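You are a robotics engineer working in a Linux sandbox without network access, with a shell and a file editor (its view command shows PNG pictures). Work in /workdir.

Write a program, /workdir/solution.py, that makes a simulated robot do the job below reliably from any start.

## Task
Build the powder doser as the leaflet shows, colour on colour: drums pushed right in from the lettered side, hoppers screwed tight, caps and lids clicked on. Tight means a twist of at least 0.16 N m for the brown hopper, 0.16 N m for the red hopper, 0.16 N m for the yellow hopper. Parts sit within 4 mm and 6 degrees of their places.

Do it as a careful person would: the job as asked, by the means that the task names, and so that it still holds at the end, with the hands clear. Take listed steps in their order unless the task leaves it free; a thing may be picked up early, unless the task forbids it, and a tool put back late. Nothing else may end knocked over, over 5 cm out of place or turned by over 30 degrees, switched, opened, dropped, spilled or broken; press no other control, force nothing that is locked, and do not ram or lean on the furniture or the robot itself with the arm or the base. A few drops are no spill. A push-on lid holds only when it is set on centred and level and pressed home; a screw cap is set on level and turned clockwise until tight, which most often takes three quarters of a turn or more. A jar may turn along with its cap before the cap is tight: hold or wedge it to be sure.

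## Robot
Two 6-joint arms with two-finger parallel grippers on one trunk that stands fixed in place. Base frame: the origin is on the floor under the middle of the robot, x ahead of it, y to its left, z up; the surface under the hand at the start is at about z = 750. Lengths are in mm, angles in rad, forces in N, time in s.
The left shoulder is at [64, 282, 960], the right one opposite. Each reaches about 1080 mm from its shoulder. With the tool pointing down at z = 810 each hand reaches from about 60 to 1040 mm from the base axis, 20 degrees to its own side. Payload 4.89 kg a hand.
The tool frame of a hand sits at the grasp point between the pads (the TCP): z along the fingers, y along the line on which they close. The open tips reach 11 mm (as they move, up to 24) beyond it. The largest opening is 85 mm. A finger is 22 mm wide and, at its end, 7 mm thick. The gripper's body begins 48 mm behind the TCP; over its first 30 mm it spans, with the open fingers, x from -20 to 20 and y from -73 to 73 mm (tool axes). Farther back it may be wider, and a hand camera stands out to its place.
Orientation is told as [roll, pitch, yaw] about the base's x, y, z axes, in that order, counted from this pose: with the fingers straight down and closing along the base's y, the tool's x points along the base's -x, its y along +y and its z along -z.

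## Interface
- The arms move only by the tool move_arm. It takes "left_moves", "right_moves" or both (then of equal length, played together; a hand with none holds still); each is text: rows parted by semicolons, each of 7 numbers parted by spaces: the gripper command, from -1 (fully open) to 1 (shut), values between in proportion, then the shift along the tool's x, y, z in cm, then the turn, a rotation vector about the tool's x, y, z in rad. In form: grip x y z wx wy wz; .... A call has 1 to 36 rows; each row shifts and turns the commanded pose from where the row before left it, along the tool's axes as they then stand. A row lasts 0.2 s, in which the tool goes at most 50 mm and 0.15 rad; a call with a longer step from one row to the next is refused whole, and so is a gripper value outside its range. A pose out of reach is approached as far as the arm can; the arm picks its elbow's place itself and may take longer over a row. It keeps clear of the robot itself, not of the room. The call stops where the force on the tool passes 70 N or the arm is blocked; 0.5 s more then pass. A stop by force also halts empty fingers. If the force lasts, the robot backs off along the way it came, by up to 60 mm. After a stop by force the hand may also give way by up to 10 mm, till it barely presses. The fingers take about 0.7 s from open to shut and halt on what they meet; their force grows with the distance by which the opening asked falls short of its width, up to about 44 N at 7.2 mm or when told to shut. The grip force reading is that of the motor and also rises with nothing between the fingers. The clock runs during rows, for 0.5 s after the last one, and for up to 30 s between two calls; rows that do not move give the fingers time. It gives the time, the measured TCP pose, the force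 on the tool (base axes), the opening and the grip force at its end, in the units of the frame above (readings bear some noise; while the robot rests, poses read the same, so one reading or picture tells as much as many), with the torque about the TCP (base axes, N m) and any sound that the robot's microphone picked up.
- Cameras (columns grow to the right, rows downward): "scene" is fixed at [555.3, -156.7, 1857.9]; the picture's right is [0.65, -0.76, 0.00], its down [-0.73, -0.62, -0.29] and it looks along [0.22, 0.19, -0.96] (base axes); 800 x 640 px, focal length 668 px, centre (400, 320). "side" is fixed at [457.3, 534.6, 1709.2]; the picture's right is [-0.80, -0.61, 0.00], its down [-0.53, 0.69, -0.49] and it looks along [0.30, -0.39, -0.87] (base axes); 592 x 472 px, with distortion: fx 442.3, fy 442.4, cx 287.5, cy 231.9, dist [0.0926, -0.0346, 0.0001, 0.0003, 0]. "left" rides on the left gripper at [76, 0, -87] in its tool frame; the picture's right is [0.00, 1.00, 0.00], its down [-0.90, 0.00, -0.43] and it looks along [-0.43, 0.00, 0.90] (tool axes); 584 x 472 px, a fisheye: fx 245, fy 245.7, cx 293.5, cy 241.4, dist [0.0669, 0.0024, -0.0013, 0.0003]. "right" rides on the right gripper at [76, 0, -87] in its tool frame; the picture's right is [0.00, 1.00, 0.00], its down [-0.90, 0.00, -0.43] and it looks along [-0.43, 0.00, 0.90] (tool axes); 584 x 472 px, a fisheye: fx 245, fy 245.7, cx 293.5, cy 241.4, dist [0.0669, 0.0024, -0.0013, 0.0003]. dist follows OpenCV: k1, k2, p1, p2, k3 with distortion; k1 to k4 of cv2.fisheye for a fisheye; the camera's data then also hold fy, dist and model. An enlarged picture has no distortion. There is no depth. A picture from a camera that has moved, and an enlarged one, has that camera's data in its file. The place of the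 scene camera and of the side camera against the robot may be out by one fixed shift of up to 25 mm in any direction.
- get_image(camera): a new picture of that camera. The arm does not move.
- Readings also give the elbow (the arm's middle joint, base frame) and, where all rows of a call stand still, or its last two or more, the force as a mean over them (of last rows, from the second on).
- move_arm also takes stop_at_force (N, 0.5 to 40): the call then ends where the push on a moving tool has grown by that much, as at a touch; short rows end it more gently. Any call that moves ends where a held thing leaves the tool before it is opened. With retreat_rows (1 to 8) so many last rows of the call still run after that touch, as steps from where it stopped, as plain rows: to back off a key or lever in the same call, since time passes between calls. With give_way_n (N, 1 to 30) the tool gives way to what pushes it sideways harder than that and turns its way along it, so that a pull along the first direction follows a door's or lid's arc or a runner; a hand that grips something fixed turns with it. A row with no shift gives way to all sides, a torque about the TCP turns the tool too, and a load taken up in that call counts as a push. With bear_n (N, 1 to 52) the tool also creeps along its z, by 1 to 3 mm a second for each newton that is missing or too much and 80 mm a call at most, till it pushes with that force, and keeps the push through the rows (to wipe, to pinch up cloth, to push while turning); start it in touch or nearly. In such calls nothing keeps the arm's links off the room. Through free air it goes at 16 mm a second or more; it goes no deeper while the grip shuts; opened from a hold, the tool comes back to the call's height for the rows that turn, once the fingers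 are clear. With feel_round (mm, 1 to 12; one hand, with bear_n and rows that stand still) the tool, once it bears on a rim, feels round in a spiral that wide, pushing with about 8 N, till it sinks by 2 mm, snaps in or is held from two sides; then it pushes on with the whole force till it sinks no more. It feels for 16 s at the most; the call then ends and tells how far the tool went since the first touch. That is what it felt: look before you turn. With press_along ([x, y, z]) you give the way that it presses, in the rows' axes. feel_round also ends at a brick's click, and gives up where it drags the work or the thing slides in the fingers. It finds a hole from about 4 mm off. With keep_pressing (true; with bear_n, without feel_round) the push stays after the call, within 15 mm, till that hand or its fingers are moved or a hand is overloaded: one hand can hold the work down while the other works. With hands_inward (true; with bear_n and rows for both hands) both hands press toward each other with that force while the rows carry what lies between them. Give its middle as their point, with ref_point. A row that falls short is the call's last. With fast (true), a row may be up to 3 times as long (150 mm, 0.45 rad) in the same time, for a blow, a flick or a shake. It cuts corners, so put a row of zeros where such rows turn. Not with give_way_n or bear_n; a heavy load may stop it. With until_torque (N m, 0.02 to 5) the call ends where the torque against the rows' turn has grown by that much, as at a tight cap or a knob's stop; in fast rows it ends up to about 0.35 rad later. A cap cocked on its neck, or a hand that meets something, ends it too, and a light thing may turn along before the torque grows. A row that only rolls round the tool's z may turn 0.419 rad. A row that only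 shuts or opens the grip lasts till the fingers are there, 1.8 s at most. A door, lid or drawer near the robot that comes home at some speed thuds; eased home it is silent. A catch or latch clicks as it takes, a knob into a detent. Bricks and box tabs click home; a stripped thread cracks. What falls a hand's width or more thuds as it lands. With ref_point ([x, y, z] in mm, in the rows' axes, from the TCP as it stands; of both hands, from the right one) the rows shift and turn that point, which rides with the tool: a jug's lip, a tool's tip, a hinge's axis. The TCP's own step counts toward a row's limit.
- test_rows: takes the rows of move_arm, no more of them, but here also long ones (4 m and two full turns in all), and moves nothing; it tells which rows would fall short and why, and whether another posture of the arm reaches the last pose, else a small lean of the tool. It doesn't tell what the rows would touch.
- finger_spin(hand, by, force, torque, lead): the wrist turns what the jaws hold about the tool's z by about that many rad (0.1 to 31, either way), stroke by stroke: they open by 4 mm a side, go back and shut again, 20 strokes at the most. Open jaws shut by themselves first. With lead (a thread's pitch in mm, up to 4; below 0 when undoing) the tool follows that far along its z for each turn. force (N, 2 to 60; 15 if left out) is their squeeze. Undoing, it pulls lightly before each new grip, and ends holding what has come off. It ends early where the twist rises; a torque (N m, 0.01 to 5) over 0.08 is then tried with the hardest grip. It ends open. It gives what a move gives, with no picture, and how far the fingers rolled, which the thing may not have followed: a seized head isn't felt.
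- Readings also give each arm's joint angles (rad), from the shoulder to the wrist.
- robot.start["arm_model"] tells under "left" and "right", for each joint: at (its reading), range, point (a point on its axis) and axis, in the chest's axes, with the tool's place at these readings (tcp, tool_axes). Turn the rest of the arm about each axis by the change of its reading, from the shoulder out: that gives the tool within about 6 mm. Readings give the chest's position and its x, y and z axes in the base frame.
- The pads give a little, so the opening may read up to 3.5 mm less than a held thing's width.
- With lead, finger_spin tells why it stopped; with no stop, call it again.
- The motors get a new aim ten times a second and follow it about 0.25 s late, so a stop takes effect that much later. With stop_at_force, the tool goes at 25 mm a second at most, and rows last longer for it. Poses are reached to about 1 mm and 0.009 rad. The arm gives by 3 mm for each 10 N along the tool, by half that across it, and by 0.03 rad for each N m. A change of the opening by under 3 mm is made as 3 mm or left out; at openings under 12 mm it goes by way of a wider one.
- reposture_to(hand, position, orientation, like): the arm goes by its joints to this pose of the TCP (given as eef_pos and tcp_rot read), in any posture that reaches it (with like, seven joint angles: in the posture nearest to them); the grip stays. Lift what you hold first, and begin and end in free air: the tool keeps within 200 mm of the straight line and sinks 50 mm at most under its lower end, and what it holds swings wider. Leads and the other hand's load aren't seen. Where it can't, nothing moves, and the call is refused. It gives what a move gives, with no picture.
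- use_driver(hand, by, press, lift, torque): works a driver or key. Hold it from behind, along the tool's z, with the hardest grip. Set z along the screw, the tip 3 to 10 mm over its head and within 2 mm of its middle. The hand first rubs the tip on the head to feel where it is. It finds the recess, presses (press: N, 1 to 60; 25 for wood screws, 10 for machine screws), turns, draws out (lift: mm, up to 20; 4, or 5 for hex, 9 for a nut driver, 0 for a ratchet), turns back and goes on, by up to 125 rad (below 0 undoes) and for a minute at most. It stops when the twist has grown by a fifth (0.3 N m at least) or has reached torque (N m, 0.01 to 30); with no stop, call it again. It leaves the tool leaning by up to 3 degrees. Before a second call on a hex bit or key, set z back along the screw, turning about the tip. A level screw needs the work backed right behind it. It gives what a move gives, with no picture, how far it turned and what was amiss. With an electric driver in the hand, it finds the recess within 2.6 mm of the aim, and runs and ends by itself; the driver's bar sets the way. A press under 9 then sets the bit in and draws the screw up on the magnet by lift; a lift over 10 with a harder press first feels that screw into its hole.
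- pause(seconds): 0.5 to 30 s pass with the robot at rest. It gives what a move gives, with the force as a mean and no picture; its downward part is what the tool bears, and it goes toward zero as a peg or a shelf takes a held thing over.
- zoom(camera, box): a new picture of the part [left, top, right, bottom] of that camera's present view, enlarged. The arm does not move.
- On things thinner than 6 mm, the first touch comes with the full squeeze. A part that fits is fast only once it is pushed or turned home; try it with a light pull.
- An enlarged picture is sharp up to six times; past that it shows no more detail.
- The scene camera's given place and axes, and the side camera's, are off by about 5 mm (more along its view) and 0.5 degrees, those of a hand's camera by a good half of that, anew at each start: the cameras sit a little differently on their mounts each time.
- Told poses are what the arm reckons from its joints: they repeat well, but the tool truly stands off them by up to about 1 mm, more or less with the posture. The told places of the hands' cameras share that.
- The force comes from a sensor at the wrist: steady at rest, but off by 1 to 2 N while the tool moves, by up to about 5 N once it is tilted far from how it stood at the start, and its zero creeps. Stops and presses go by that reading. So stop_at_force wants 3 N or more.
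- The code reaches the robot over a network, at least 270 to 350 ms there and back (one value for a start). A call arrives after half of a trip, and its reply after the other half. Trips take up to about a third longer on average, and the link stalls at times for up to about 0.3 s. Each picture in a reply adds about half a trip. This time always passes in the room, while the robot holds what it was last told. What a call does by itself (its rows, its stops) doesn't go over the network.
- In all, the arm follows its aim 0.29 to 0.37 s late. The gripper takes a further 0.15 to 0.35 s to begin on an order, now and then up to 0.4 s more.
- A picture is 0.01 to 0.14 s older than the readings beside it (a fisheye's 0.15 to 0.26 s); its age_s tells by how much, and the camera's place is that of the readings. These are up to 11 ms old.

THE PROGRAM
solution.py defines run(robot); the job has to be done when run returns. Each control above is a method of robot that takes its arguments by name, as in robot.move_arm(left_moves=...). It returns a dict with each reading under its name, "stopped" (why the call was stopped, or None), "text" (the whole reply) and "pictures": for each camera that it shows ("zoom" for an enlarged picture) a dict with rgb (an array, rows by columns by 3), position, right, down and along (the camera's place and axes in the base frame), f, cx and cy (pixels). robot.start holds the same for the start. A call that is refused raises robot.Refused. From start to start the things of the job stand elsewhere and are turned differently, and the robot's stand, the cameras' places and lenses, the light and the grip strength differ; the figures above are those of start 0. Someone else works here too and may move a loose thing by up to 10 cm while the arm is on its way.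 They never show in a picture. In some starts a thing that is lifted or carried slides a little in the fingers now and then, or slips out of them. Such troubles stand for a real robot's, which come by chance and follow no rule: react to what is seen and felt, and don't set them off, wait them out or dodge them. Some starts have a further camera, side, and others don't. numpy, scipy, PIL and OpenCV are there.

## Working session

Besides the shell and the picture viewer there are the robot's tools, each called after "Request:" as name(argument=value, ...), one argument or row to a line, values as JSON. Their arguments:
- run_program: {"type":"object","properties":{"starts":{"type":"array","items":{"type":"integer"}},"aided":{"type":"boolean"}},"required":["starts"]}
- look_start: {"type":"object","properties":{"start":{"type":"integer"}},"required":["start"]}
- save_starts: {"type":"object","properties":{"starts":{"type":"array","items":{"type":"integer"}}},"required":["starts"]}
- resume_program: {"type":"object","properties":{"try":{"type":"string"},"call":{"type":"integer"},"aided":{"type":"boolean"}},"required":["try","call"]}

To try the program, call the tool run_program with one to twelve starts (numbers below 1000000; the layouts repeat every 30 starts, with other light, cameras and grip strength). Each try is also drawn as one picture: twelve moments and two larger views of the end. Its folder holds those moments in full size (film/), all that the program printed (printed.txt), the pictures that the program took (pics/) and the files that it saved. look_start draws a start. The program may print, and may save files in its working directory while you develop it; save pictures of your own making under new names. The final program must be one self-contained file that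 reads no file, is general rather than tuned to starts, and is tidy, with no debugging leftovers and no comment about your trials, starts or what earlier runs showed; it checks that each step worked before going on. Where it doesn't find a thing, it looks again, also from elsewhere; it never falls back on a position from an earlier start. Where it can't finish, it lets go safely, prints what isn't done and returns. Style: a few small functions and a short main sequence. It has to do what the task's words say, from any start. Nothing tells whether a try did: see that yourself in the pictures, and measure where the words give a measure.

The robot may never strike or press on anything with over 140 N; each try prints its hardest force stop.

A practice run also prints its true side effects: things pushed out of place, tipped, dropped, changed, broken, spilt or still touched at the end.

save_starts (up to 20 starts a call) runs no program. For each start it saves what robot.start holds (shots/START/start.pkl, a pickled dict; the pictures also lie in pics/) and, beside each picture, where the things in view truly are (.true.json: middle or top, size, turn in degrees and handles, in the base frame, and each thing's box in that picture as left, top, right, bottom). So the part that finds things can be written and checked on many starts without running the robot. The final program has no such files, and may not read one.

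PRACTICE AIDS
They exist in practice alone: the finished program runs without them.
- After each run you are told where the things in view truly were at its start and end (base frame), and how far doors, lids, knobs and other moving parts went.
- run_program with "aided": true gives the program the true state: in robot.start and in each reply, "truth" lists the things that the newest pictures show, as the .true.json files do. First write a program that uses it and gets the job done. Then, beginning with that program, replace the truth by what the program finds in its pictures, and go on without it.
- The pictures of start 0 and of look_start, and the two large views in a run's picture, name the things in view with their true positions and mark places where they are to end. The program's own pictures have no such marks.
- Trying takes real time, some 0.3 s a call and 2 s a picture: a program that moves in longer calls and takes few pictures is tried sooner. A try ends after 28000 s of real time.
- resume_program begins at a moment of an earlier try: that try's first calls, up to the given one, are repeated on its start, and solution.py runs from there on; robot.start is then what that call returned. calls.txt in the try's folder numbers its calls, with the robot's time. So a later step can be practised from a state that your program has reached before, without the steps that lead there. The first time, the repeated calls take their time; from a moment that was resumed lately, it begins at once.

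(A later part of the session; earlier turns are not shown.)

```bash
cd /workdir; cat dev/src/10_geom.py dev/src/20_solids.py dev/src/25_parts.py
```

```text
"""Builds the powder doser.

Every part has a solid model.  The hand cameras find the parts by fitting these models to
pictures, a planner picks grasps (setting a part down on the way where it has to be turned),
and each joint is made by feel and then checked by sight.  Lengths in mm, angles in rad.
"""
from copy import copy
from dataclasses import dataclass
from functools import cache, cached_property, partial
from itertools import product

import cv2
import numpy as np
from scipy.spatial import cKDTree
from scipy.spatial.transform import Rotation

# ---------------------------------------------------------------- poses

X, Y, Z = np.eye(3)
DOWN = np.diag([-1.0, 1.0, -1.0])
inv = np.linalg.inv
norm = np.linalg.norm


def pose(p=(0, 0, 0), R=None):
    T = np.eye(4)
    T[:3, 3] = p
    if R is not None:
        T[:3, :3] = R
    return T


def shift(x=0.0, y=0.0, z=0.0):
    return pose((x, y, z))


def turn(axis, angle):
    return pose(R=Rotation.from_rotvec(np.multiply(axis, angle)).as_matrix())


def apply(T, points):
    return points @ np.swapaxes(T[..., :3, :3], -1, -2) + (T[:3, 3] if T.ndim == 2 else T[..., None, :3, 3])


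def unit(v):
    return v / np.maximum(norm(v, axis=-1, keepdims=True), 1e-9)


def rotvec(R):
    return Rotation.from_matrix(R[..., :3, :3]).as_rotvec()


def angle_between(a, b):
    return np.arccos(np.clip(np.sum(unit(a) * unit(b), -1), -1, 1))


def stride(a, b):
    """How far apart two poses are; 0.01 rad counts as a millimetre."""
    return max(norm((a - b)[:3, 3]), 100 * norm(rotvec(inv(a) @ b)))


def swing(a, b):
    """The least turn that takes direction a to direction b."""
    return turn(unit(np.cross(a, b)), angle_between(a, b))


def levelled(T, point):
    """The pose tipped about one of its points till its z is upright."""
    middle = pose(apply(T, point))
    return middle @ swing(T[:3, 2], Z) @ inv(middle) @ T


def heading(v):
    return np.arctan2(v[..., 1], v[..., 0])


def grid(*axes):
    return np.stack(np.meshgrid(*axes, indexing="ij"), -1).reshape(-1, len(axes)).astype(float)


def spaced(low, high, step):
    """Midpoints of equal pieces of an interval, each at most `step` long."""
    n = max(1, int(np.ceil(abs(high - low) / step)))
    return low + (high - low) * (np.arange(n) + 0.5) / n


def around(n):
    return np.arange(n) * 2 * np.pi / n


# ---------------------------------------------------------------- solid models

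STEP = 2.0


def line(a, b):
    a, b = np.array(a, float), np.array(b, float)
    t = spaced(0, 1, STEP / norm(b - a))
    return a + t[:, None] * (b - a), np.tile(unit(b - a), (len(t), 1))


def loop(*corners):
    return [line(a, b) for a, b in zip(corners, corners[1:] + corners[:1])]


def circle(r, z, frame=np.eye(4)):
    a = spaced(0, 2 * np.pi, STEP / r)
    points = np.c_[r * np.cos(a), r * np.sin(a), np.full(len(a), z)]
    return apply(frame, points), np.c_[-np.sin(a), np.cos(a), 0 * a] @ frame[:3, :3].T


class Box:
    """A block centred on x, y; its upright edges may be rounded."""

    def __init__(self, size, z, at=(0, 0), rounded=0.0):
        self.half = np.array([size[0], size[1], z[1] - z[0]]) / 2
        self.mid = np.array([*at, (z[0] + z[1]) / 2])
        self.rounded = rounded

    def inside(self, p):
        d = np.abs(p - self.mid) - self.half
        corner = np.maximum(d[..., :2] + self.rounded, 0)
        return (d.max(-1) <= 0) & (np.sum(corner ** 2, -1) <= self.rounded ** 2)

    def curves(self):
        found = []
        for k in range(2 if self.rounded > 2 else 3):
            along = np.eye(3)[k] * (self.half[k] - self.rounded)
            for signs in grid([-1, 1], [-1, 1]):
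                middle = self.half * np.insert(signs, k, 0)
                if k == 2:
                    middle -= np.sign(middle) * 0.3 * self.rounded
                found.append(line(self.mid + middle - along, self.mid + middle + along))
        return found

    def skin(self):
        faces = []
        for k in range(3):
            axes = [[-h, h] if i == k else spaced(-h, h, 2 * STEP) for i, h in enumerate(self.half)]
            faces.append(grid(*axes) + self.mid)
        return np.vstack(faces)

    def limbs(self, eye):
        return []


class Lathe:
    """A body of revolution, from its closed (radius, height) profile."""

    def __init__(self, profile, frame=np.eye(4), smooth=()):
        self.profile, self.frame, self.smooth = np.array(profile, float), frame, smooth
        self.low = self.profile.min(0) * [0, 1] - [0, 1]
        self.section = np.zeros((np.ceil(self.profile.max(0) - self.low + 1) * 10).astype(int)[::-1], np.uint8)
        cv2.fillPoly(self.section, [np.rint((self.profile - self.low) * 10).astype(np.int32)], 1)
        sides = [(a, b) for a, b in zip(self.profile, np.roll(self.profile, -1, 0)) if a[0] + b[0] > 0]
        self.rings = np.vstack([np.c_[line(a, b)] for a, b in sides])

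    def inside(self, p):
        p = apply(inv(self.frame), p)
        rows, columns = self.section.shape
        i = np.clip(np.rint((p[..., 2] - self.low[1]) * 10), 0, rows - 1).astype(int)
        j = np.clip(np.rint(np.hypot(p[..., 0], p[..., 1]) * 10), 0, columns - 1).astype(int)
        return self.section[i, j] > 0

    def curves(self):
        return [circle(r, z, self.frame) for i, (r, z) in enumerate(self.profile) if r > 0 and i not in self.smooth]

    def skin(self):
        return np.vstack([circle(r, z, self.frame)[0][::2] for r, z in self.rings[::2, :2]])

    def limbs(self, eye):
        """The outline that the curved faces show to an eye at this point."""
        eye = apply(inv(self.frame), eye)
        r, z, dr, dz = self.rings[np.abs(self.rings[:, 3]) > 0.3].T
        cosine = (r - dr / dz * (z - eye[2])) / max(np.hypot(eye[0], eye[1]), 1e-6)
        r, z, dr, dz, cosine = (v[np.abs(cosine) < 0.97] for v in (r, z, dr, dz, cosine))
        found = []
        for side in (-1, 1):
            a = heading(eye) + side * np.arccos(cosine)
            c, s = np.cos(a), np.sin(a)
            out = np.c_[c * dz, s * dz, -dr]
            found.append((apply(self.frame, np.c_[r * c, r * s, z]),
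                          *(v @ self.frame[:3, :3].T for v in (np.c_[dr * c, dr * s, dz], out))))
        return found


def rod(r, z, at=(0, 0)):
    return Lathe([(0, z[0]), (r, z[0]), (r, z[1]), (0, z[1])], shift(*at))


class Solid:
    """Bodies with holes cut from them; knows its surface and the edges that a camera sees."""

    CELL = 0.5
    PROBES = unit(grid(*[[-1, -0.3, 0.3, 1]] * 3))
    OUTLOOKS = unit(np.array([p for p in grid(*[range(-3, 4)] * 3) if np.abs(p).max() == 3]))

    def __init__(self, bodies, holes=(), marks=(), glass=()):
        self.bodies, self.holes, self.glass = list(bodies), list(holes), list(glass)
        shapes = self.bodies + self.holes
        skin = np.vstack([s.skin() for s in shapes])
        on, out = self.outward(skin)
        self.skin, self.skin_out = skin[on], out[on]
        curves = [c for s in shapes for c in s.curves()] + list(marks)
        points, tangents = (np.vstack(c) for c in zip(*curves))
        on, out = self.outward(points)
        self.edges = points[on], tangents[on], out[on]
        self.hull = np.vstack([self.skin, self.edges[0]] + [g.skin() for g in self.glass])
        self.low, self.high = self.hull.min(0) - 1, self.hull.max(0) + 1
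        self.middle, self.radius = (self.low + self.high) / 2, norm(self.high - self.low) / 2
        axes = [np.arange(a, b + self.CELL, self.CELL) for a, b in zip(self.low, self.high)]
        self.cells = np.stack([self.inside(grid([x], *axes[1:])).reshape(len(axes[1]), -1) for x in axes[0]])
        self.outer = ~self.hides(self.skin + 0.7 * self.skin_out, self.skin + 99 * self.skin_out)

    def inside(self, p):
        return np.any([b.inside(p) for b in self.bodies], 0) & ~np.any([h.inside(p) for h in self.holes], 0)

    def outward(self, points):
        """Which points lie on the surface, and the way out from each."""
        free = ~self.inside(points[:, None] + 0.6 * self.PROBES)
        return (free.mean(1) > 0.05) & (free.mean(1) < 0.97), unit(free @ self.PROBES)

    def hides(self, points, eye):
        """Whether the solid stands between each point and the eye."""
        rays = unit(eye - points)
        with np.errstate(divide="ignore", invalid="ignore"):
            ends = np.sort([(self.low - points) / rays, (self.high - points) / rays], 0)
        enter, leave = np.maximum(np.nanmax(ends[0], 1), 0), np.nanmin(ends[1], 1)
        hidden = enter < leave
        if hidden.any():
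            t = enter[hidden, None] + np.arange(0, (leave - enter)[hidden].max(), 1.0)
            path = (points[hidden] - self.low)[:, None] + t[..., None] * rays[hidden, None]
            index = np.rint(path / self.CELL).astype(int).transpose(2, 0, 1)
            hidden[hidden] = self.cells.take(np.ravel_multi_index(index, self.cells.shape, mode="clip")).any(1)
        return hidden

    def seen_edges(self, eye, grain=1.0):
        """Points and tangents of the edges and outlines seen from the eye, one to each grain of the picture."""
        limbs = [limb for body in self.bodies + self.glass for limb in body.limbs(eye)]
        points, tangents, out = (np.vstack(v) for v in zip(*limbs, self.edges))
        rays = unit(eye - points)
        front = np.flatnonzero(np.sum(rays * out, 1) > -0.85)
        seen = front[~self.hides(points[front] + 0.7 * out[front], eye)]
        flat = rays[seen] @ np.linalg.svd([eye - self.middle])[2][1:].T * norm(eye - self.middle)
        seen = seen[np.sort(np.unique(np.floor(flat / grain) @ [1e4, 1], return_index=True)[1])]
        return points[seen], tangents[seen]

    def seen_skin(self, eye, count):
        facing = np.flatnonzero(self.outer & (np.sum(unit(eye - self.skin) * self.skin_out, 1) > 0.15))
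        facing = facing[::max(1, len(facing) // count)]
        return self.skin[facing][~self.hides(self.skin[facing] + 0.7 * self.skin_out[facing], eye)]

    @cache
    def sketch(self, outlook):
        """A few edge points, their tangents and a few face points, as seen from one of the outlooks."""
        eye = self.middle + 500 * self.OUTLOOKS[outlook]
        points, tangents = self.seen_edges(eye, 4.0)
        return [v[spaced(0, len(v), len(v) / (n - 0.5)).astype(int)]
                for v, n in ((points, 48), (tangents, 48), (self.seen_skin(eye, 40), 16))]

    def sketches(self, eyes):
        outlooks = ((eyes - self.middle) @ self.OUTLOOKS.T).argmax(1)
        return [np.array(v) for v in zip(*map(self.sketch, outlooks))]


# ---------------------------------------------------------------- the parts

QUARTER = np.pi / 2
STATIONS = {"brown": 85.0, "red": 0.0, "yellow": -85.0}
POSTS = (145.0, -145.0)
AXLE = turn(Y, QUARTER)
UPRIGHT, UPSIDE_DOWN, LYING = np.eye(4), turn(X, np.pi), turn(X, QUARTER)
ROUND = [turn(Z, a) for a in around(24)]


@dataclass(eq=False)
class Kind:
    """A sort of part."""

    name: str
    solid: Solid
    rests: list  # the ways it can lie
    sector: float  # how far it can turn about its own z before it looks alike; 0 for a round part
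    pinches: list  # closing axis, width, point gripped, depths of the tips past it (best first), drawback
    spins: list  # turns that leave it the same
    twins: list  # motions that hardly change its looks
    lead: float = 0.0  # how far from its seat it first meets its host
    proud: float = 0.0  # how far from its seat it is let go, to be driven home

    @property
    def seatings(self):
        """The turns in which it can take its seat.  A drum is free to turn there; its pocket is best up."""
        return np.array(self.twins if self is DRUM else self.spins)

    def grounded(self, T):
        """The pose turned like T, with its middle over the origin and its lowest point at height 0."""
        R = pose(R=T[:3, :3])
        x, y, _ = apply(R, self.solid.middle)
        return shift(-x, -y, -apply(R, self.solid.hull)[:, 2].min()) @ R

    @cached_property
    def turns(self):
        """Its rests, at headings that lie some 7 mm apart at its rim."""
        found = []
        for rest in self.rests:
            sector = self.sector if abs(rest[2, 2]) > 0.999 else 2 * np.pi
            found += [turn(Z, a) @ self.grounded(rest) for a in spaced(-sector / 2, sector / 2, 7 / self.solid.radius)]
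        return np.array(found)

    @cached_property
    def stances(self):
        """All the ways it can be set down, apart from its heading."""
        poses = np.array([self.grounded(rest @ twin) for rest in self.rests for twin in self.twins])
        return poses[np.unique(np.rint(poses[:, 2, :3] * 50).astype(int), axis=0, return_index=True)[1]]

    @cached_property
    def grips(self):
        """Tool poses in the part's frame that can hold it, with their widths and drawbacks."""
        found = []
        for axis, width, point, depths, drawback in self.pinches:
            for pitch, (rank, depth) in product(around(24), enumerate(depths)):
                grip = pose(point) @ swing(Y, axis) @ turn(Y, pitch) @ shift(z=depth - tip(width))
                found += [(G, width, drawback + 0.3 * rank) for G in (grip, grip @ turn(Z, np.pi))
                          if not fouls(apply(inv(G), self.solid.hull[::2]), width)]
        return [np.array(column) for column in zip(*found)]


PLINTH = Kind(
    "plinth",
    Solid([Box((110, 330), (0, 16), rounded=10)],
          [rod(23.4, (6, 16), (0, y)) for y in STATIONS.values()] + [Box((36.8, 16.8), (6, 16), (0, y)) for y in POSTS]),
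    rests=[UPRIGHT], sector=QUARTER, pinches=[], spins=[UPRIGHT], twins=[UPRIGHT])
BRIDGE = Kind(
    "bridge",
    Solid([Box((56, 324), (0, 16), rounded=5)],
          [Box((22.8, 22.8), (0, 16), (0, y)) for y in STATIONS.values()] + [rod(6.5, (0, 16), (0, y)) for y in POSTS],
          [side for y in STATIONS.values()
           for side in loop((-25.8, y - 18, 16), (-15.8, y - 18, 16), (-15.8, y + 18, 16), (-25.8, y + 18, 16))]),
    rests=[UPRIGHT], sector=QUARTER, pinches=[(X, 56, (0, y, 8), (5, 2), abs(y) / 30) for y in (-30, 0, 30)],
    spins=[UPRIGHT], twins=[UPRIGHT], lead=26)
POST = Kind(
    "upright",
    Solid([Box((54, 16), (0, 68.5)), Box((36, 16), (-10, 0)), Lathe([(0, 68), (6, 68), (6, 94), (4.2, 96), (0, 96)])]),
    rests=[UPRIGHT, LYING, AXLE], sector=np.pi,
    pinches=[(Y, 16, (0, 0, 52), (14, 6), 0), (X, 54, (0, 0, 48), (10, 4, 1), 0.5)],
    spins=ROUND[::12], twins=[UPRIGHT], lead=10)
CUP = Kind(
    "cup",
    Solid([Lathe([(0, 0), (20.5, 0), (22.3, 1.5), (22.3, 12), (26.7, 35.8), (24.4, 35.8), (20, 12), (18.3, 3), (0, 3)],
                 smooth=(3, 6))]),
    rests=[UPRIGHT, turn(X, 1.44), UPSIDE_DOWN], sector=0, pinches=[(Y, 53.4, (0, 0, 34), (14, 9), 0)],
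    spins=ROUND, twins=[UPRIGHT, shift(z=36) @ UPSIDE_DOWN], lead=10)
CAP = Kind(
    "cap",
    Solid([Lathe([(7.3, 0), (11.3, 0), (11.3, 14.2), (8.5, 17), (0, 17), (0, 13), (6.25, 13), (6.25, 1.3)])]),
    rests=[UPRIGHT, LYING, UPSIDE_DOWN], sector=0, pinches=[(Y, 22.6, (0, 0, 8.5), (5.5, 3, 1, -1.5), 0)],
    spins=ROUND, twins=[UPRIGHT, shift(z=17) @ UPSIDE_DOWN], lead=9, proud=1.5)
HOUSING = Kind(
    "housing",
    Solid([Box((43.6, 43.6), (0.2, 33.8), rounded=1), Box((22, 22), (-14, 1)),
           Lathe([(0, 33), (17, 33), (17, 34), (17, 42.5), (15.5, 44), (0, 44)], smooth=(4,))],
          [Lathe([(0, 44), (13.7, 44), (13.7, 36), (4, 27), (4, 20), (0, 20)]),
           Lathe([(0, -21.8), (10.8, -21.8), (10.4, -21), (10.4, 16), (0, 16)], shift(z=17) @ AXLE, smooth=(2,))]),
    rests=[UPRIGHT, LYING, UPSIDE_DOWN], sector=QUARTER,
    pinches=[(Y, 43.6, (0, 0, 17), (9, 3), 0), (X, 43.6, (0, 0, 17), (9, 3), 0.3)],
    spins=[UPRIGHT], twins=ROUND[::6], lead=14)
DRUM = Kind(
    "drum",
    Solid([Lathe([(0, -16), (11.5, -16), (13.2, -14.2), (13.2, 0), (10, 0), (10, 35), (8.3, 36.7), (0, 36.7)], AXLE)],
          marks=loop(*[(x, side * y, np.sqrt(100 - y * y)) for x, side in ((15.7, 1), (27.7, -1)) for y in (-5, 0, 5)])),
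    rests=[turn(Y, 0.09), inv(AXLE)], sector=2 * np.pi,
    pinches=[(turn(X, a)[:3, 1], width, (x, 0, 0), (8, 4), drawback) for a in around(24)[:12]
             for width, x, drawback in ((26.4, -10, 0), (20, 16, 0.6))],
    spins=[UPRIGHT], twins=[turn(X, a) for a in around(18)], lead=36.7, proud=11)
HOPPER = Kind(
    "hopper",
    Solid([Lathe([(17.5, 0), (21, 0), (21, 12), (17.5, 12)]),
           Lathe([(26, 41.5), (28.2, 41.5), (28.2, 77.5), (26, 77.5)])],
          glass=[Lathe([(20, 12), (28, 32), (28, 41.5), (26, 41.5), (26, 32), (18, 12)])]),
    rests=[UPRIGHT, LYING, UPSIDE_DOWN], sector=0,
    pinches=[(Y, 56.4, (0, 0, 62), (10, 5), 0), (Y, 56.4, (0, 0, 46), (10, 5), 0.1), (Z, 77.5, (0, 0, 38.7), (-8,), 2)],
    spins=ROUND, twins=[UPRIGHT, shift(z=119) @ UPSIDE_DOWN], lead=9.5, proud=5)
LID = Kind(
    "lid",
    Solid([Lathe([(0, -6), (22, -6), (24, -4), (24, 0), (28.8, 0), (28.8, 3.5), (27.5, 4.8), (9, 4.8), (9, 18.5),
                  (7.2, 20.3), (0, 20.3)], smooth=(6,))]),
    rests=[UPRIGHT, turn(X, np.pi - 0.64), UPSIDE_DOWN], sector=0,
    pinches=[(Y, 18, (0, 0, 13), (5.5, 3, 0.5), 0), (Y, 57.6, (0, 0, 2), (6, 3), 1)],
    spins=ROUND, twins=[UPRIGHT], lead=6, proud=1.4)


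class Part:
    """One thing of the kit, and the seat that it is to take in its host."""

    def __init__(self, kind, paint, host=None, seat=(0, 0, 0)):
        self.kind, self.solid, self.paint, self.host, self.seat = kind, kind.solid, paint, host, pose(seat)
        self.station = seat[1] + (host.station if host else 0)
        self.pose, self.rating, self.done = None, 0.0, False
        self.built, self.fast = host is None, not kind.proud  # set into its seat; driven home

    def __str__(self):
        return f"{self.paint} {self.kind.name}" if self.paint in STATIONS else self.kind.name

    @property
    def middle(self):
        return apply(self.pose, self.solid.middle)

    @property
    def hull(self):
        return apply(self.pose, self.solid.hull)

    @property
    def way_out(self):
        return self.host.pose[:3, :3] @ (-X if self.kind is DRUM else Z)

    def goal(self, out=0.0):
        """Its pose when it stands so far out of its seat."""
        return pose(out * self.way_out) @ self.host.pose @ self.seat

    def errors(self):
        """How far it stands out of its seat, how far beside it, and by what angle it is turned from it."""
        goal = self.goal()
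        offset = self.middle - apply(goal, self.solid.middle)
        axis = 0 if self.kind is DRUM else 2
        angle = angle_between(goal[:3, axis], self.pose[:3, axis])
        if self.kind.sector and self.kind is not DRUM:
            angle = norm(rotvec(inv(goal) @ self.pose @ self.kind.spins), axis=1).min()
        return offset @ self.way_out, norm(np.cross(offset, self.way_out)), angle

    def sink(self, out=0.0):
        """Takes it to have been driven in till it stands so far out."""
        self.pose = pose((out - self.errors()[0]) * self.way_out) @ self.pose

    @property
    def entered(self):
        out, aside, angle = self.errors()
        return out < self.kind.proud + max(3.5, self.kind.lead / 4) and aside < 5 and angle < 0.17

    @property
    def home(self):
        if not self.built or not self.host:
            return self.built
        out, aside, angle = self.errors()
        return self.fast and np.hypot(out, aside) < 2.8 and angle < 0.085


def kit():
    """All parts, in the order of the leaflet."""
    plinth = Part(PLINTH, "slate")
    bridge = Part(BRIDGE, "beech", plinth, (0, 0, 86))
    colours = sorted(STATIONS, key=lambda colour: abs(STATIONS[colour]))
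    housings = [Part(HOUSING, colour, bridge, (0, STATIONS[colour], 16)) for colour in colours]
    hoppers = [Part(HOPPER, housing.paint, housing, (0, 0, 34.5)) for housing in housings]
    return [plinth, *(Part(CUP, "white", plinth, (0, STATIONS[colour], 6)) for colour in colours),
            *(Part(POST, "beech", plinth, (0, y, 16)) for y in POSTS), bridge,
            *(Part(CAP, "black", bridge, (0, y, 16.5)) for y in POSTS), *housings,
            *(Part(DRUM, "white", housing, (-22, 0, 17)) for housing in housings), *hoppers,
            *(Part(LID, hopper.paint, hopper, (0, 0, 77.7)) for hopper in hoppers)]
```

```bash
cd /workdir; cat dev/src/30_arm.py dev/src/40_vision.py
```

```text
# ---------------------------------------------------------------- arms

BASE = np.array([60.0, 420.0, 960.0])
UPPER_ARM, FOREARM, WRIST_ASIDE, WRIST_OUT, HAND = 425.0, 392.0, 134.0, 100.0, 242.0
WIDEST, SLACK = 85.0, 11.0
SPRING = 0.3  # how far the arm gives for each newton


class Mishap(Exception):
    """Something did not go as planned."""


def tip(gap):
    """How far the fingertips stand beyond the TCP at this opening."""
    return np.sqrt(57.5 ** 2 - (gap / 2 - 5.5) ** 2) - 32.5


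def hand_boxes(gap):
    """The gripper as boxes (low corner, high corner) in the tool frame; the fingers come first."""
    y, z = gap / 2, tip(gap)
    finger = np.array([[(-11, y, z - 37.5), (11, y + 7, z)],
                       [(-7.5, y + 7, z - 38), (7.5, y + 15, z - 6.5)],
                       [(-19.5, y, -62), (19.5, y + 18, z - 37.5)],
                       [(-15, y + 18, -62), (15, y + 33, z - 42)]])
    body = [[(-20, -42, -100), (20, 42, -48)], [(-15, -73, -95), (15, 73, -58)],
            [(-56, -38, -125), (38, 38, -82)], [(38, -16, -125), (98, 16, -82)]]
    return np.vstack([finger, np.sort(finger * [1, -1, 1], 1), body])


def swept_boxes(width):
    """The room that the gripper takes while it closes on, or lets go of, something of this width."""
    shut, ajar = hand_boxes(width), hand_boxes(min(width + SLACK, WIDEST) if width else 0)
    return np.stack([np.minimum(shut, ajar)[:, 0], np.maximum(shut, ajar)[:, 1]], 1)


def fouls(points, width):
    """Whether the gripper would meet any of these points (tool frame) on its way to a grip."""
    low, high = swept_boxes(width + 1.5).transpose(1, 0, 2)[:, :, None]
    return bool(((points > low - [1.5, 0, 999]) & (points < high + [1.5, 0, 1.5])).all(-1).any())


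@cache
def hand_points(width):
    """Points along the edges and over the ends of the gripper's boxes."""
    points = []
    for i, (low, high) in enumerate(swept_boxes(width)):
        axes = [np.linspace(a, b, int((b - a) / (5 if i in (0, 1, 4, 5) else 14)) + 2) for a, b in zip(low, high)]
        p = grid(*axes)
        points.append(p[(p[:, 2] == high[2]) | (np.sum((p == low) | (p == high), 1) >= 2)])
    return np.vstack(points)


def lean(tools):
    return angle_between(tools[..., :3, 2], -Z)


def aimed(yaw, tilt=0.0, toward=0.0):
    """The tool pointing down, turned by `yaw`, then leant so that it points toward a heading."""
    return turn([np.sin(toward), -np.cos(toward), 0], tilt) @ turn(Z, yaw) @ pose(R=DOWN)


def fingertip(aims, point, push):
    """Tool poses, turned like the aims, that bring the edge of the shut fingertips leading a push to a point."""
    edges = np.clip(100 * aims[:, :3, 0] @ push, -11, 11)
    return np.array([pose(point) @ aim @ shift(-edge, 0, -tip(0)) for aim, edge in zip(aims, edges)])


class Posture:
    """The arm's joints for tool poses, and the strain of getting there (inf: out of reach)."""

    def __init__(self, side, tools):
        mirror = np.array([1, side, 1])
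        along, across = tools[..., :3, 2] * mirror, tools[..., :3, 0] * mirror
        wrist = tools[..., :3, 3] * mirror - BASE - HAND * along
        span = np.maximum(np.hypot(wrist[..., 0], wrist[..., 1]), WRIST_ASIDE + 1)
        swing = heading(wrist) + np.arcsin(WRIST_ASIDE / span)
        out = np.stack([np.cos(swing), np.sin(swing), 0 * swing], -1)
        aside = np.cross(Z, out)
        spindle = unit(np.cross(along, aside))
        knuckle = wrist - WRIST_OUT * spindle + WRIST_ASIDE * aside
        ahead, up = np.sum(knuckle * out, -1), knuckle[..., 2]
        cosine = (ahead ** 2 + up ** 2 - UPPER_ARM ** 2 - FOREARM ** 2) / (2 * UPPER_ARM * FOREARM)
        bend = np.arccos(np.clip(cosine, -1, 1))
        lift = np.arctan2(ahead, up) - np.arctan2(FOREARM * np.sin(bend), UPPER_ARM + FOREARM * np.cos(bend))
        elbow = UPPER_ARM * (np.sin(lift)[..., None] * out + np.cos(lift)[..., None] * Z)
        self.neutral = -spindle * mirror
        self.roll = side * np.arctan2(np.sum(np.cross(spindle, across) * along, -1), -np.sum(spindle * across, -1))
        sideways = np.abs(np.sum(along * aside, -1))
        fine = (bend > 0.22) & (bend < 2.7) & (ahead > 130) & (sideways < 0.93) & (np.abs(self.roll) < 2.95)
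        strain = 3 * np.maximum(0.6 - bend, 0) + 0.04 * self.roll ** 2 + 5 * np.maximum(sideways - 0.75, 0)
        self.strain = np.where(fine, strain, np.inf)
        links = [wrist + 105 * along, wrist + 50 * along, wrist, wrist - WRIST_OUT * spindle, knuckle]
        links += [knuckle + t * (elbow - knuckle) for t in (0.2, 0.4, 0.6, 0.8, 1.0)]
        self.links = (np.stack(links, -2) + BASE) * mirror
        self.radii = np.array([42, 45, 60, 60, 62, 48, 48, 48, 48, 70])


class Arm:
    """One arm with its gripper and camera; remembers the latest readings."""

    def __init__(self, robot, name):
        self.robot, self.name, self.side = robot, name, 1 if name == "left" else -1
        self.load = self.grip = self.other = None  # the part held, the tool's pose in its frame, the other arm
        self.opening, self.width, self.staying, self.snaps = WIDEST, 0.0, False, 0
        self.rest = pose((430, 520 * self.side, 1050), DOWN)
        self.read(robot.start)
        self.lens = robot.start["pictures"][name]
        self.camera = Camera(inv(self.pose) @ camera_pose(self.lens))

    def read(self, reply):
        told = {key[len(self.name) + 1:]: value for key, value in reply.items() if key.startswith(self.name + "_")}
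        self.pose = pose(told["eef_pos"], Rotation.from_euler("xyz", told["tcp_rot"]).as_matrix() @ DOWN)
        self.force, self.gap, self.stopped = np.array(told["wrist_force"]), told["finger_gap"], reply["stopped"] or ""
        self.snaps += any("heard" in row and "snap" in row for row in reply["text"].splitlines())
        if self.load:
            self.load.pose = self.pose @ inv(self.grip)
            if self.gap < self.width - 6:
                lost, self.load = self.load, None
                raise Mishap(f"the {lost} slipped out of the fingers")

    def posture(self, tools):
        return Posture(self.side, tools)

    def play(self, steps, **options):
        """Plays steps, each a pose relative to the one before; false if the robot stopped early."""
        grip = 1 - 2 * self.opening / WIDEST
        rows = [" ".join(f"{v:.5f}" for v in (grip, *step[:3, 3] / 10, *rotvec(step))) for step in steps]
        for first in range(0, len(rows), 36):
            self.read(self.robot.move_arm(**{self.name + "_moves": ";".join(rows[first:first + 36])}, **options))
            if "left the tool" in self.stopped:
                self.read(self.robot.pause(seconds=1))
                raise Mishap(f"something slipped in the {self.name} hand")
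            if self.stopped:
                return False
        return True

    def between(self, a, b, fractions):
        """Poses on the straight way from a to b, with the wrist rolling within its range."""
        t = np.asarray(fractions)[:, None]
        way = np.tile(np.eye(4), (len(t), 1, 1))
        way[:, :3, 3] = a[:3, 3] * (1 - t) + b[:3, 3] * t
        way[:, :3, 2] = along = unit(a[:3, 2] * (1 - t) + b[:3, 2] * t)
        roll = self.posture(a).roll * (1 - t) + self.posture(b).roll * t
        way[:, :3, 0] = Rotation.from_rotvec(-along * roll).apply(self.posture(way).neutral)
        way[:, :3, 1] = np.cross(along, way[:, :3, 0])
        return way

    def move(self, *goals, step=45.0, **options):
        """Goes through the goals in straight lines, by at most `step` a row, and eases to a halt."""
        way = [self.pose]
        for goal in goals:
            fine = [way[-1], *self.between(way[-1], goal, np.linspace(0, 1, 21)[1:])]
            hops = inv(fine[:-1]) @ fine[1:]
            rows = 20 * max(norm(hops[:, :3, 3], axis=1).max() / step, norm(rotvec(hops), axis=1).max() / 0.14)
            count = max(1, int(np.ceil(rows)))
            ticks = np.arange(1.0, count + 1)
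            if goal is goals[-1] and rows * step > 12 and step > 6:
                ticks = np.r_[ticks[:-1], count - 0.25, count - 0.04, count]
            way += list(self.between(way[-1], goal, ticks / count))
        return self.play(inv(way[:-1]) @ way[1:], **options)

    def go(self, *goals, **options):
        """A move that is meant to get through."""
        if not self.move(*goals, **options) or norm((self.pose - goals[-1])[:3, 3]) > 20:
            raise Mishap(f"the {self.name} arm was held up ({self.stopped or 'out of reach'})")

    def settle(self, goal):
        """Goes to a nearby goal and takes up what error is left."""
        for _ in range(2):
            if stride(self.pose, goal) > 1.1:
                self.go(goal, step=15)

    def feel(self, goal, force, step=1.5):
        """Creeps toward a goal and eases off at a touch; true if it touched."""
        start, before = self.pose, self.force
        if self.move(goal, step=step, stop_at_force=force):
            return False
        back = unit((start - goal)[:3, 3])
        self.move(pose(back * np.clip(SPRING * ((self.force - before) @ back - 2), 0, 8)) @ self.pose, step=5)
        return True

    def wriggle(self, way):
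        """Bears along a way and feels round in a spiral, till what it holds sinks in."""
        self.play([np.eye(4)] * 3, bear_n=10, feel_round=3, press_along=(way @ self.pose[:3, :3]).tolist())

    def jaws(self, opening):
        self.opening = float(np.clip(opening, 0, WIDEST))
        self.play([np.eye(4)] * 2)

    def picture(self, points, margin=12.0):
        """An enlarged picture from the hand camera that takes in these points."""
        p = apply(inv(self.pose @ self.camera.mount), points)
        slopes = np.clip(p[:, :2] / np.maximum(p[:, 2:], 1), -1.4, 1.4)
        middle = (slopes.max(0) + slopes.min(0)) / 2
        half = max(np.ptp(slopes, axis=0).max() / 2 + margin / np.median(p[:, 2]), 0.2)
        rim = middle + half * np.array([(-1, -1), (-1, 1), (1, -1), (1, 1)])
        off = norm(rim, axis=1, keepdims=True)
        angle = np.arctan(off)
        bent = angle * np.polyval([*self.lens["dist"][::-1], 1], angle ** 2)
        pixels = rim / off * bent * self.lens["f"] + [self.lens["cx"], self.lens["cy"]]
        box = np.clip([*pixels.min(0), *pixels.max(0)], 0, self.lens["rgb"].shape[1::-1] * 2)
        picture = self.robot.zoom(camera=self.name, box=[int(round(v)) for v in box])["pictures"]["zoom"]
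        return View(picture, self.camera, self.gap)


# ---------------------------------------------------------------- seeing


TABLE = 750.0
AREA = (420, -660), (1160, 660)
PLAN_HEIGHT, PLAN_CELL, SLANTS = TABLE + 20, 2.0, 8
# Middle and spread of log(red / green), log(green / blue) and log(brightness), with white at 0.
PAINTS = {"slate": ((0.0, 0.0, -0.8), (0.1, 0.1, 0.35)), "beech": ((0.25, 0.38, -0.25), (0.08, 0.12, 0.45)),
          "white": ((0.02, 0.04, -0.1), (0.08, 0.1, 0.6)), "black": ((0.03, 0.03, -1.4), (0.13, 0.15, 0.4)),
          "brown": ((0.43, 0.3, -0.8), (0.14, 0.15, 0.5)), "red": ((1.0, 0.14, -0.4), (0.28, 0.16, 0.7)),
          "yellow": ((0.17, 1.15, -0.2), (0.13, 0.38, 0.7))}


def likeness(colours, paint):
    """How well colours agree with a paint, from 0 to 1."""
    r, g, b = np.moveaxis(np.log(colours + 0.02), -1, 0)
    tones = r - g, g - b, np.maximum(r, np.maximum(g, b))
    return np.exp(-0.5 * sum(((tone - middle) / spread) ** 2 for tone, middle, spread in zip(tones, *PAINTS[paint])))


def camera_pose(picture):
    axes = np.c_[picture["right"], picture["down"], picture["along"]]
    return pose(picture["position"], Rotation.from_matrix(axes).as_matrix())


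def sample(image, pixels):
    if not len(pixels):
        return np.zeros(pixels.shape[:-1] + image.shape[2:], np.float32)
    maps = pixels.reshape(len(pixels), -1, 2).astype(np.float32)
    found = cv2.remap(image, maps, None, cv2.INTER_LINEAR, borderMode=cv2.BORDER_CONSTANT)
    return found.reshape(pixels.shape[:-1] + image.shape[2:]).astype(np.float32)


class Camera:
    """A hand camera: its place on the gripper as told, the correction found for that, its colour cast."""

    def __init__(self, told):
        self.told, self.fix, self.cast = told, np.eye(4), np.ones(3)

    @property
    def mount(self):
        return self.told @ self.fix

    def balance(self, views):
        """Takes the colour cast from the bright parts of its views."""
        colours = np.vstack([view.image[::8, ::8].reshape(-1, 3) / view.white for view in views])
        bright = colours[colours.min(1) > 0.6]
        self.cast = np.median(bright / bright.max(1, keepdims=True), 0)


class View:
    """A picture from a hand camera, with the gripper masked out."""

    def __init__(self, picture, camera, gap):
        self.camera, self.told = camera, camera_pose(picture)
        self.f, self.centre = picture["f"], np.array([picture["cx"], picture["cy"]]) - 0.5
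        self.image = cv2.GaussianBlur(picture["rgb"].astype(np.uint16) * 256, (0, 0), 0.8)
        self.free = np.zeros(self.image.shape[:2], np.uint8)
        self.free[3:-3, 3:-3] = 1
        tool = self.told @ inv(camera.told)
        for low, high in hand_boxes(gap)[:9]:
            self.blank(apply(tool, grid(*np.c_[low - 1.5, high + 1.5])))
        self.white = np.percentile(self.image[::6, ::6].max(-1), 85)
        self.screens = []

    def blank(self, points):
        """Leaves out the part of the picture that these points span."""
        cv2.fillConvexPoly(self.free, cv2.convexHull(self.project(points).clip(-9999, 9999).astype(np.int32)), 0)

    def behind(self, screens):
        """The same view, knowing of solids that may stand in the way."""
        view = copy(self)
        view.screens = screens
        vars(view).pop("plan", None)
        return view

    @property
    def pose(self):
        return self.told @ self.camera.fix

    @property
    def eye(self):
        return self.pose[:3, 3]

    def project(self, points):
        p = apply(inv(self.pose), points)
        return self.f * p[..., :2] / np.maximum(p[..., 2:], 1) + self.centre

    def sees(self, points):
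        seen = sample(self.free, self.project(points)) > 0
        for solid, T in self.screens:
            seen[seen] = ~solid.hides(apply(inv(T), points[seen]), apply(inv(T), self.eye))
        return seen

    def colours(self, points):
        """Colours at points, with white at about 1."""
        return sample(self.image, self.project(points)) / (self.white * self.camera.cast).astype(np.float32)

    def flatten(self, points):
        """Where the rays through points meet the level plane of the plan."""
        eye = self.eye
        return eye[:2] + (points[..., :2] - eye[:2]) * (eye[2] - PLAN_HEIGHT) / (eye[2] - points[..., 2:])

    def level(self, image, corner, cell, shape, height):
        """The image as it would lie on a level plane; rows go along x."""
        K = np.array([[self.f, 0, self.centre[0]], [0, self.f, self.centre[1]], [0, 0, 1]])
        plane = np.array([[0, cell, corner[0]], [cell, 0, corner[1]], [0, 0, height], [0, 0, 1]])
        return cv2.warpPerspective(image, K @ inv(self.pose)[:3] @ plane, tuple(map(int, shape[::-1])),
                                   flags=cv2.INTER_LINEAR | cv2.WARP_INVERSE_MAP)

    @cached_property
    def plan(self):
        """The picture laid flat, as maps of edges by their slant and of paints; and the maps' corner."""
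        rays = np.c_[(grid(*[(0, len(self.free))] * 2) - self.centre) / self.f, np.ones(4)] @ self.pose[:3, :3].T
        rays[:, 2] = np.minimum(rays[:, 2], -0.6 * norm(rays[:, :2], axis=1))
        ground = self.flatten(self.eye + rays)
        where = ground.min(0), PLAN_CELL / 2, np.ceil(np.ptp(ground, axis=0) / PLAN_CELL) * 2, PLAN_HEIGHT
        blur = 0.4 * self.f / (self.eye[2] - PLAN_HEIGHT)
        image = cv2.GaussianBlur(self.image, (0, 0), blur) if blur > 0.8 else self.image
        colours = self.level(image, *where) / (self.white * self.camera.cast).astype(np.float32)
        free = cv2.erode(self.level(self.free, *where), np.ones((5, 5)), borderValue=0)
        logs = np.log(colours + 0.15)
        gx, gy = (cv2.Sobel(logs, -1, *order, scale=1 / 8) for order in ((0, 1), (1, 0)))
        xx, yy, xy = (np.einsum("ijk,ijk->ij", a, b) for a, b in ((gx, gx), (gy, gy), (gx, gy)))
        sharp = np.maximum(xx + yy - cv2.blur(xx + yy, (5, 5)), 0)
        strength = free * sharp / (sharp + 0.025 ** 2)
        slant = np.arctan2(-2 * xy, yy - xx + 1e-12)
        maps = [2 * cv2.GaussianBlur(strength * (np.cos(slant - a) + 0.3 * np.cos(2 * (slant - a))), (0, 0), 2.0)
                [::2, ::2] for a in around(SLANTS).astype(np.float32)]
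        maps += [free[::2, ::2] * likeness(colours[::2, ::2], paint) for paint in PAINTS]
        return np.pad((np.clip(maps, -1, 1) * 100).astype(np.int8), [(0, 0), (1, 1), (1, 1)]), where[0] - PLAN_CELL

    def hints(self, paint, point, radius):
        """Whether there is some of a paint, and something with edges, round a point."""
        maps, corner = self.plan
        (i, j), (k, l) = ((self.flatten(point) - corner + [[-radius], [radius]]) / PLAN_CELL).clip(0).astype(int)
        window = maps[:, i:k, j:l]
        return min(np.sum(window[SLANTS + list(PAINTS).index(paint)] > 50), np.sum(window[:SLANTS] > 35) / 3) > 20

    def match(self, solid, paint, turns, spots):
        """How well the solid suits the picture at each spot (rows) in each turn (columns)."""
        maps, corner = self.plan
        middle = spots.mean(0)
        placed = pose(middle) @ turns
        points, tangents, faces = solid.sketches(apply(inv(placed), self.eye[None])[:, 0])
        edges = self.flatten(apply(placed, points))
        slants = np.rint(heading(self.flatten(apply(placed, points + tangents)) - edges) * SLANTS / np.pi) % SLANTS
        layers = np.c_[slants, np.full(faces.shape[:2], SLANTS + list(PAINTS).index(paint))].astype(int)
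        cells = np.rint((np.hstack([edges, self.flatten(apply(placed, faces))]) - corner) / PLAN_CELL).astype(int)
        steps = np.rint((self.flatten(spots + placed[0, :3, :3] @ solid.middle + turns[0, :3, 3])
                         - self.flatten(apply(placed[0], solid.middle))) / PLAN_CELL).astype(int)
        low, high = cells.min((0, 1)) + steps.min(0), cells.max((0, 1)) + steps.max(0) + 1
        rows, columns = (np.arange(a, b).clip(0, n - 1) for a, b, n in zip(low, high, maps.shape[1:]))
        window = maps[:, rows[:, None], columns]
        strides = np.array([len(columns), 1])
        index = (layers * window[0].size + (cells - low) @ strides)[..., None] + steps @ strides
        values = window.ravel().take(index)
        return values[:, :48].sum(1, dtype=np.int16).T / 4800, values[:, 48:].sum(1, dtype=np.int16).T / 1600

    def edges_near(self, points, tangents, reach):
        """For each model edge point: the way across it, how far that way a pictured edge lies, its strength."""
        rays = points - self.eye
        across = unit(np.cross(rays, tangents))
        pixel = np.median(rays @ self.pose[:3, 2]) / self.f
        width = max(reach, 2 * pixel)
        step = max(pixel / 2, width / 16)
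        offsets = step * np.arange(-int(width / step) - 2, int(width / step) + 3)
        middle = self.project(points)
        sideways, along = ((self.project(points + 0.1 * v) - middle) * 10 for v in (across, tangents))
        strip = middle[:, None] + offsets[:, None] * sideways[:, None]
        colours = sum(sample(self.image, strip + k * 2 * unit(along)[:, None]) for k in (-1, 0, 1)) / (3 * self.white)
        slope = norm(colours[:, 2:] - colours[:, :-2], axis=-1) / (colours[:, 1:-1].mean(-1) + 0.15)
        before, here, after = slope[:, :-2], slope[:, 1:-1], slope[:, 2:]
        strength = ((here > before) & (here >= after)) * here ** 2 / (here ** 2 + 0.04 ** 2)
        best = np.arange(len(points)), (strength * np.exp(-1.4 * (offsets[2:-2] / width) ** 2)).argmax(1)
        fraction = (before - after)[best] / np.minimum(2 * (before - 2 * here + after)[best], -1e-6)
        seen = (sample(self.free, strip[:, [0, -1]]) > 0).all(1)
        return across, offsets[2:-2][best[1]] + step * fraction.clip(-1, 1), strength[best] * seen, width


def outline(solid, T, view):
    """The solid's edges that the view can see, in the solid's own frame."""
    eye = apply(inv(T), view.eye)
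    points, tangents = solid.seen_edges(eye, 3 * norm(eye - solid.middle) / view.f)
    seen = view.sees(apply(T, points + 1.5 * unit(eye - points))) & (angle_between(tangents, points - eye) > 0.2)
    return points[seen], tangents[seen]


def misfit(solid, T, view, edges, reach):
    """Weighted offsets of pictured edges from the model's, with the points and ways that they act along."""
    points = apply(T, edges[0])
    across, offset, strength, width = view.edges_near(points, edges[1] @ T[:3, :3].T, reach)
    weight = np.sqrt(strength / (1 + (2.5 * offset / width) ** 2))
    return points, across * weight[:, None], offset * weight


def nudge(twist, about):
    """The motion by a shift and a turn (in mm at 30 mm from the point `about`)."""
    return pose(about + twist[:3]) @ turn(twist[3:], 1 / 30) @ pose(-about)


def levers(points, ways, about):
    return np.c_[ways, np.cross(points - about, ways) / 30]


def springs(shifts, turns, R=np.eye(3)):
    """How stiffly a fit is tied to its guess, along and about the axes R."""
    axes = np.kron(np.eye(2), R)
    return axes @ np.diag([*shifts, *turns]) @ axes.T


def fit(solid, guess, views, reaches=(3, 2, 1.2, 0.7), stiffness=np.eye(6) * 0.1):
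    """Moves a solid from a guess until its edges lie on those in the pictures."""
    T, moved = guess, np.zeros(6)
    for reach in reaches:
        outlines = [(view, outline(solid, T, view)) for view in views]
        for _ in range(2):
            middle = apply(T, solid.middle)
            H, b = stiffness + np.eye(6), -stiffness @ moved
            for points, ways, offsets in (misfit(solid, T, v, e, reach) for v, e in outlines if len(e[0]) > 5):
                J = levers(points, ways, middle)
                H, b = H + J.T @ J, b + J.T @ offsets
            twist = np.linalg.solve(H, b)
            T, moved = nudge(twist, middle) @ T, moved + twist
    return T


def support(solid, T, views):
    """How well the pictures bear out each of the solid's visible edge points, from 0 to 1."""
    shares = [np.zeros(10)]
    for view in views:
        points, tangents = outline(solid, T, view)
        if len(points) > 5:
            _, offset, strength, width = view.edges_near(apply(T, points), tangents @ T[:3, :3].T, 1.2)
            shares.append(strength * np.exp(-(2 * offset / width) ** 2))
    return np.concatenate(shares)


def calibrate(camera, solid, T, views):
    """Finds the camera's true place on its gripper from views of one solid; returns the solid's pose."""
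    for reach in (5, 4, 3, 2, 1.2, 0.7, 0.5):
        outlines = [(view, outline(solid, T, view)) for view in views]
        for _ in range(3):
            middle = apply(T, solid.middle)
            H, b = np.eye(12), np.zeros(12)
            for view, edges in outlines:
                points, ways, offsets = misfit(solid, T, view, edges, reach)
                own = levers(apply(inv(view.pose), points), ways @ view.pose[:3, :3], 0)
                J = np.c_[levers(points, ways, middle), -own]
                H, b = H + J.T @ J, b + J.T @ offsets
            twist = np.linalg.solve(H, b)
            T, camera.fix = nudge(twist[:6], middle) @ T, camera.fix @ nudge(twist[6:], np.zeros(3))
    return T


def best_views(views, point, solid, count):
    """The views that would best show a solid at a point: all of it, large, and from above."""
    ball = point + min(0.7 * solid.radius, 60) * np.vstack([np.eye(3), -np.eye(3), np.zeros(3)])
    rated = [(v.sees(ball).mean() ** 3 * v.f * (v.eye - point)[2] / norm(v.eye - point) ** 2, v) for v in views]
    rated.sort(key=lambda pair: -pair[0])
    return [view for rating, view in rated[:count] if rating > 0.25 * rated[0][0]]


def painted(solid, paint, T, views):
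    """The share of the solid's visible faces that show its paint."""
    shares = [np.zeros(3)]
    for view in views:
        points = apply(T, solid.seen_skin(apply(inv(T), view.eye), 80))
        shares.append(likeness(view.colours(points), paint)[view.sees(points)])
    return np.concatenate(shares).mean()


TILTS = np.array([turn([np.cos(a), np.sin(a), 0], 0.28) for a in around(8)])


def best_match(solid, paint, turns, spots, views):
    edges, faces = np.mean([view.match(solid, paint, turns, spots) for view in views], 0)
    scores = (edges + 0.03) * (faces + 0.1)
    spot, k = np.unravel_index(scores.argmax(), scores.shape)
    return scores[spot, k], pose(spots[spot]) @ turns[k]


def rate(solid, paint, T, views):
    return support(solid, T, views).mean() * np.sqrt(painted(solid, paint, T, views))


def merit(solid, paint, T, views):
    """Like the rating, but it gains by explaining more of the pictures."""
    shares = support(solid, T, views)
    return shares.sum() * np.sqrt(painted(solid, paint, T, views) / len(shares))


def rematch(solid, paint, guess, views):
    """The best match near a rough pose."""
    middle = apply(guess, solid.middle)
    spots = middle + grid(*[range(-6, 7, 2)] * 2, range(-9, 10, 3))
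    turns = [turn(Z, k * 3 / solid.radius) @ pose(-middle) @ guess for k in (-1, 0, 1)]
    return best_match(solid, paint, np.array(turns), spots, views)


def polish(kind, paint, guess, views, rounds=3):
    """The best pose near a guess and its rating; tries the part's twins, tilts and other heights too."""
    solid = kind.solid

    def likeliest(starts, count):
        return [T for _, T in sorted((rematch(solid, paint, T, views) for T in starts), key=lambda m: -m[0])[:count]]

    def best_fit(starts):
        fits = [fit(solid, T, views, (3, 1.5, 0.8)) for T in starts]
        return max(((merit(solid, paint, T, views), T) for T in fits), key=lambda pair: pair[0])

    best, T = best_fit([guess] + likeliest([guess @ twin for twin in kind.twins], 1))
    for _ in range(rounds):
        middle = pose(apply(T, solid.middle))
        level = min(kind.turns, key=lambda rest: norm(rest[2, :3] - T[2, :3]))
        starts = [shift(z=dz) @ middle @ swing(T[:3, :3] @ level[2, :3], Z) @ inv(middle) @ T
                  for dz in (-5, 5)]
        starts += likeliest([T @ twin for twin in kind.twins[1:]], 2)
        if solid.radius < 70:
            starts += likeliest([middle @ tilt @ inv(middle) @ U for tilt in TILTS for U in [T] + starts[2:3]], 3)
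        score, found = best_fit(starts)
        if score > best:
            T = found
        if score < 1.03 * best:
            break
        best = score
    return rate(solid, paint, T, views), T


def leading(solid, rated, count):
    """The best of some rated poses that lie apart."""
    kept = []
    for rating, T in sorted(rated, key=lambda pair: -pair[0]):
        if len(kept) < count and all(norm(apply(T - U, solid.middle)) > 12 for _, U in kept):
            kept.append((rating, T))
    return kept


def sightings(kind, paint, views, low, high, count):
    """Rated poses at which the views show such a part within a rectangle of the table, best first."""
    solid = kind.solid
    tile = grid(*[spaced(-24, 24, 4)] * 2, (-20, -9))
    rough = []
    for middle in grid(spaced(low[0], high[0], 48), spaced(low[1], high[1], 48), [PLAN_HEIGHT]):
        near = best_views(views, middle, solid, 4)
        if near and np.mean([view.hints(paint, middle, 20 + solid.radius / 2) for view in near]) >= 0.5:
            rough.append(best_match(solid, paint, kind.turns, tile + middle, near))
    found = leading(solid, rough, 8 * count)
    for keep, refine in ((3 * count + 1, partial(rematch, solid, paint)),
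                         (count + 2, partial(polish, kind, paint, rounds=0)), (count + 2, partial(polish, kind, paint))):
        rated = []
        for _, guess in found:
            near = best_views(views, apply(guess, solid.middle), solid, 4) or views[:1]
            rating, T = refine(guess, near)
            rated.append((rating * min(len(near) / 3, 1), T))
        found = leading(solid, rated, keep)
    return found
```

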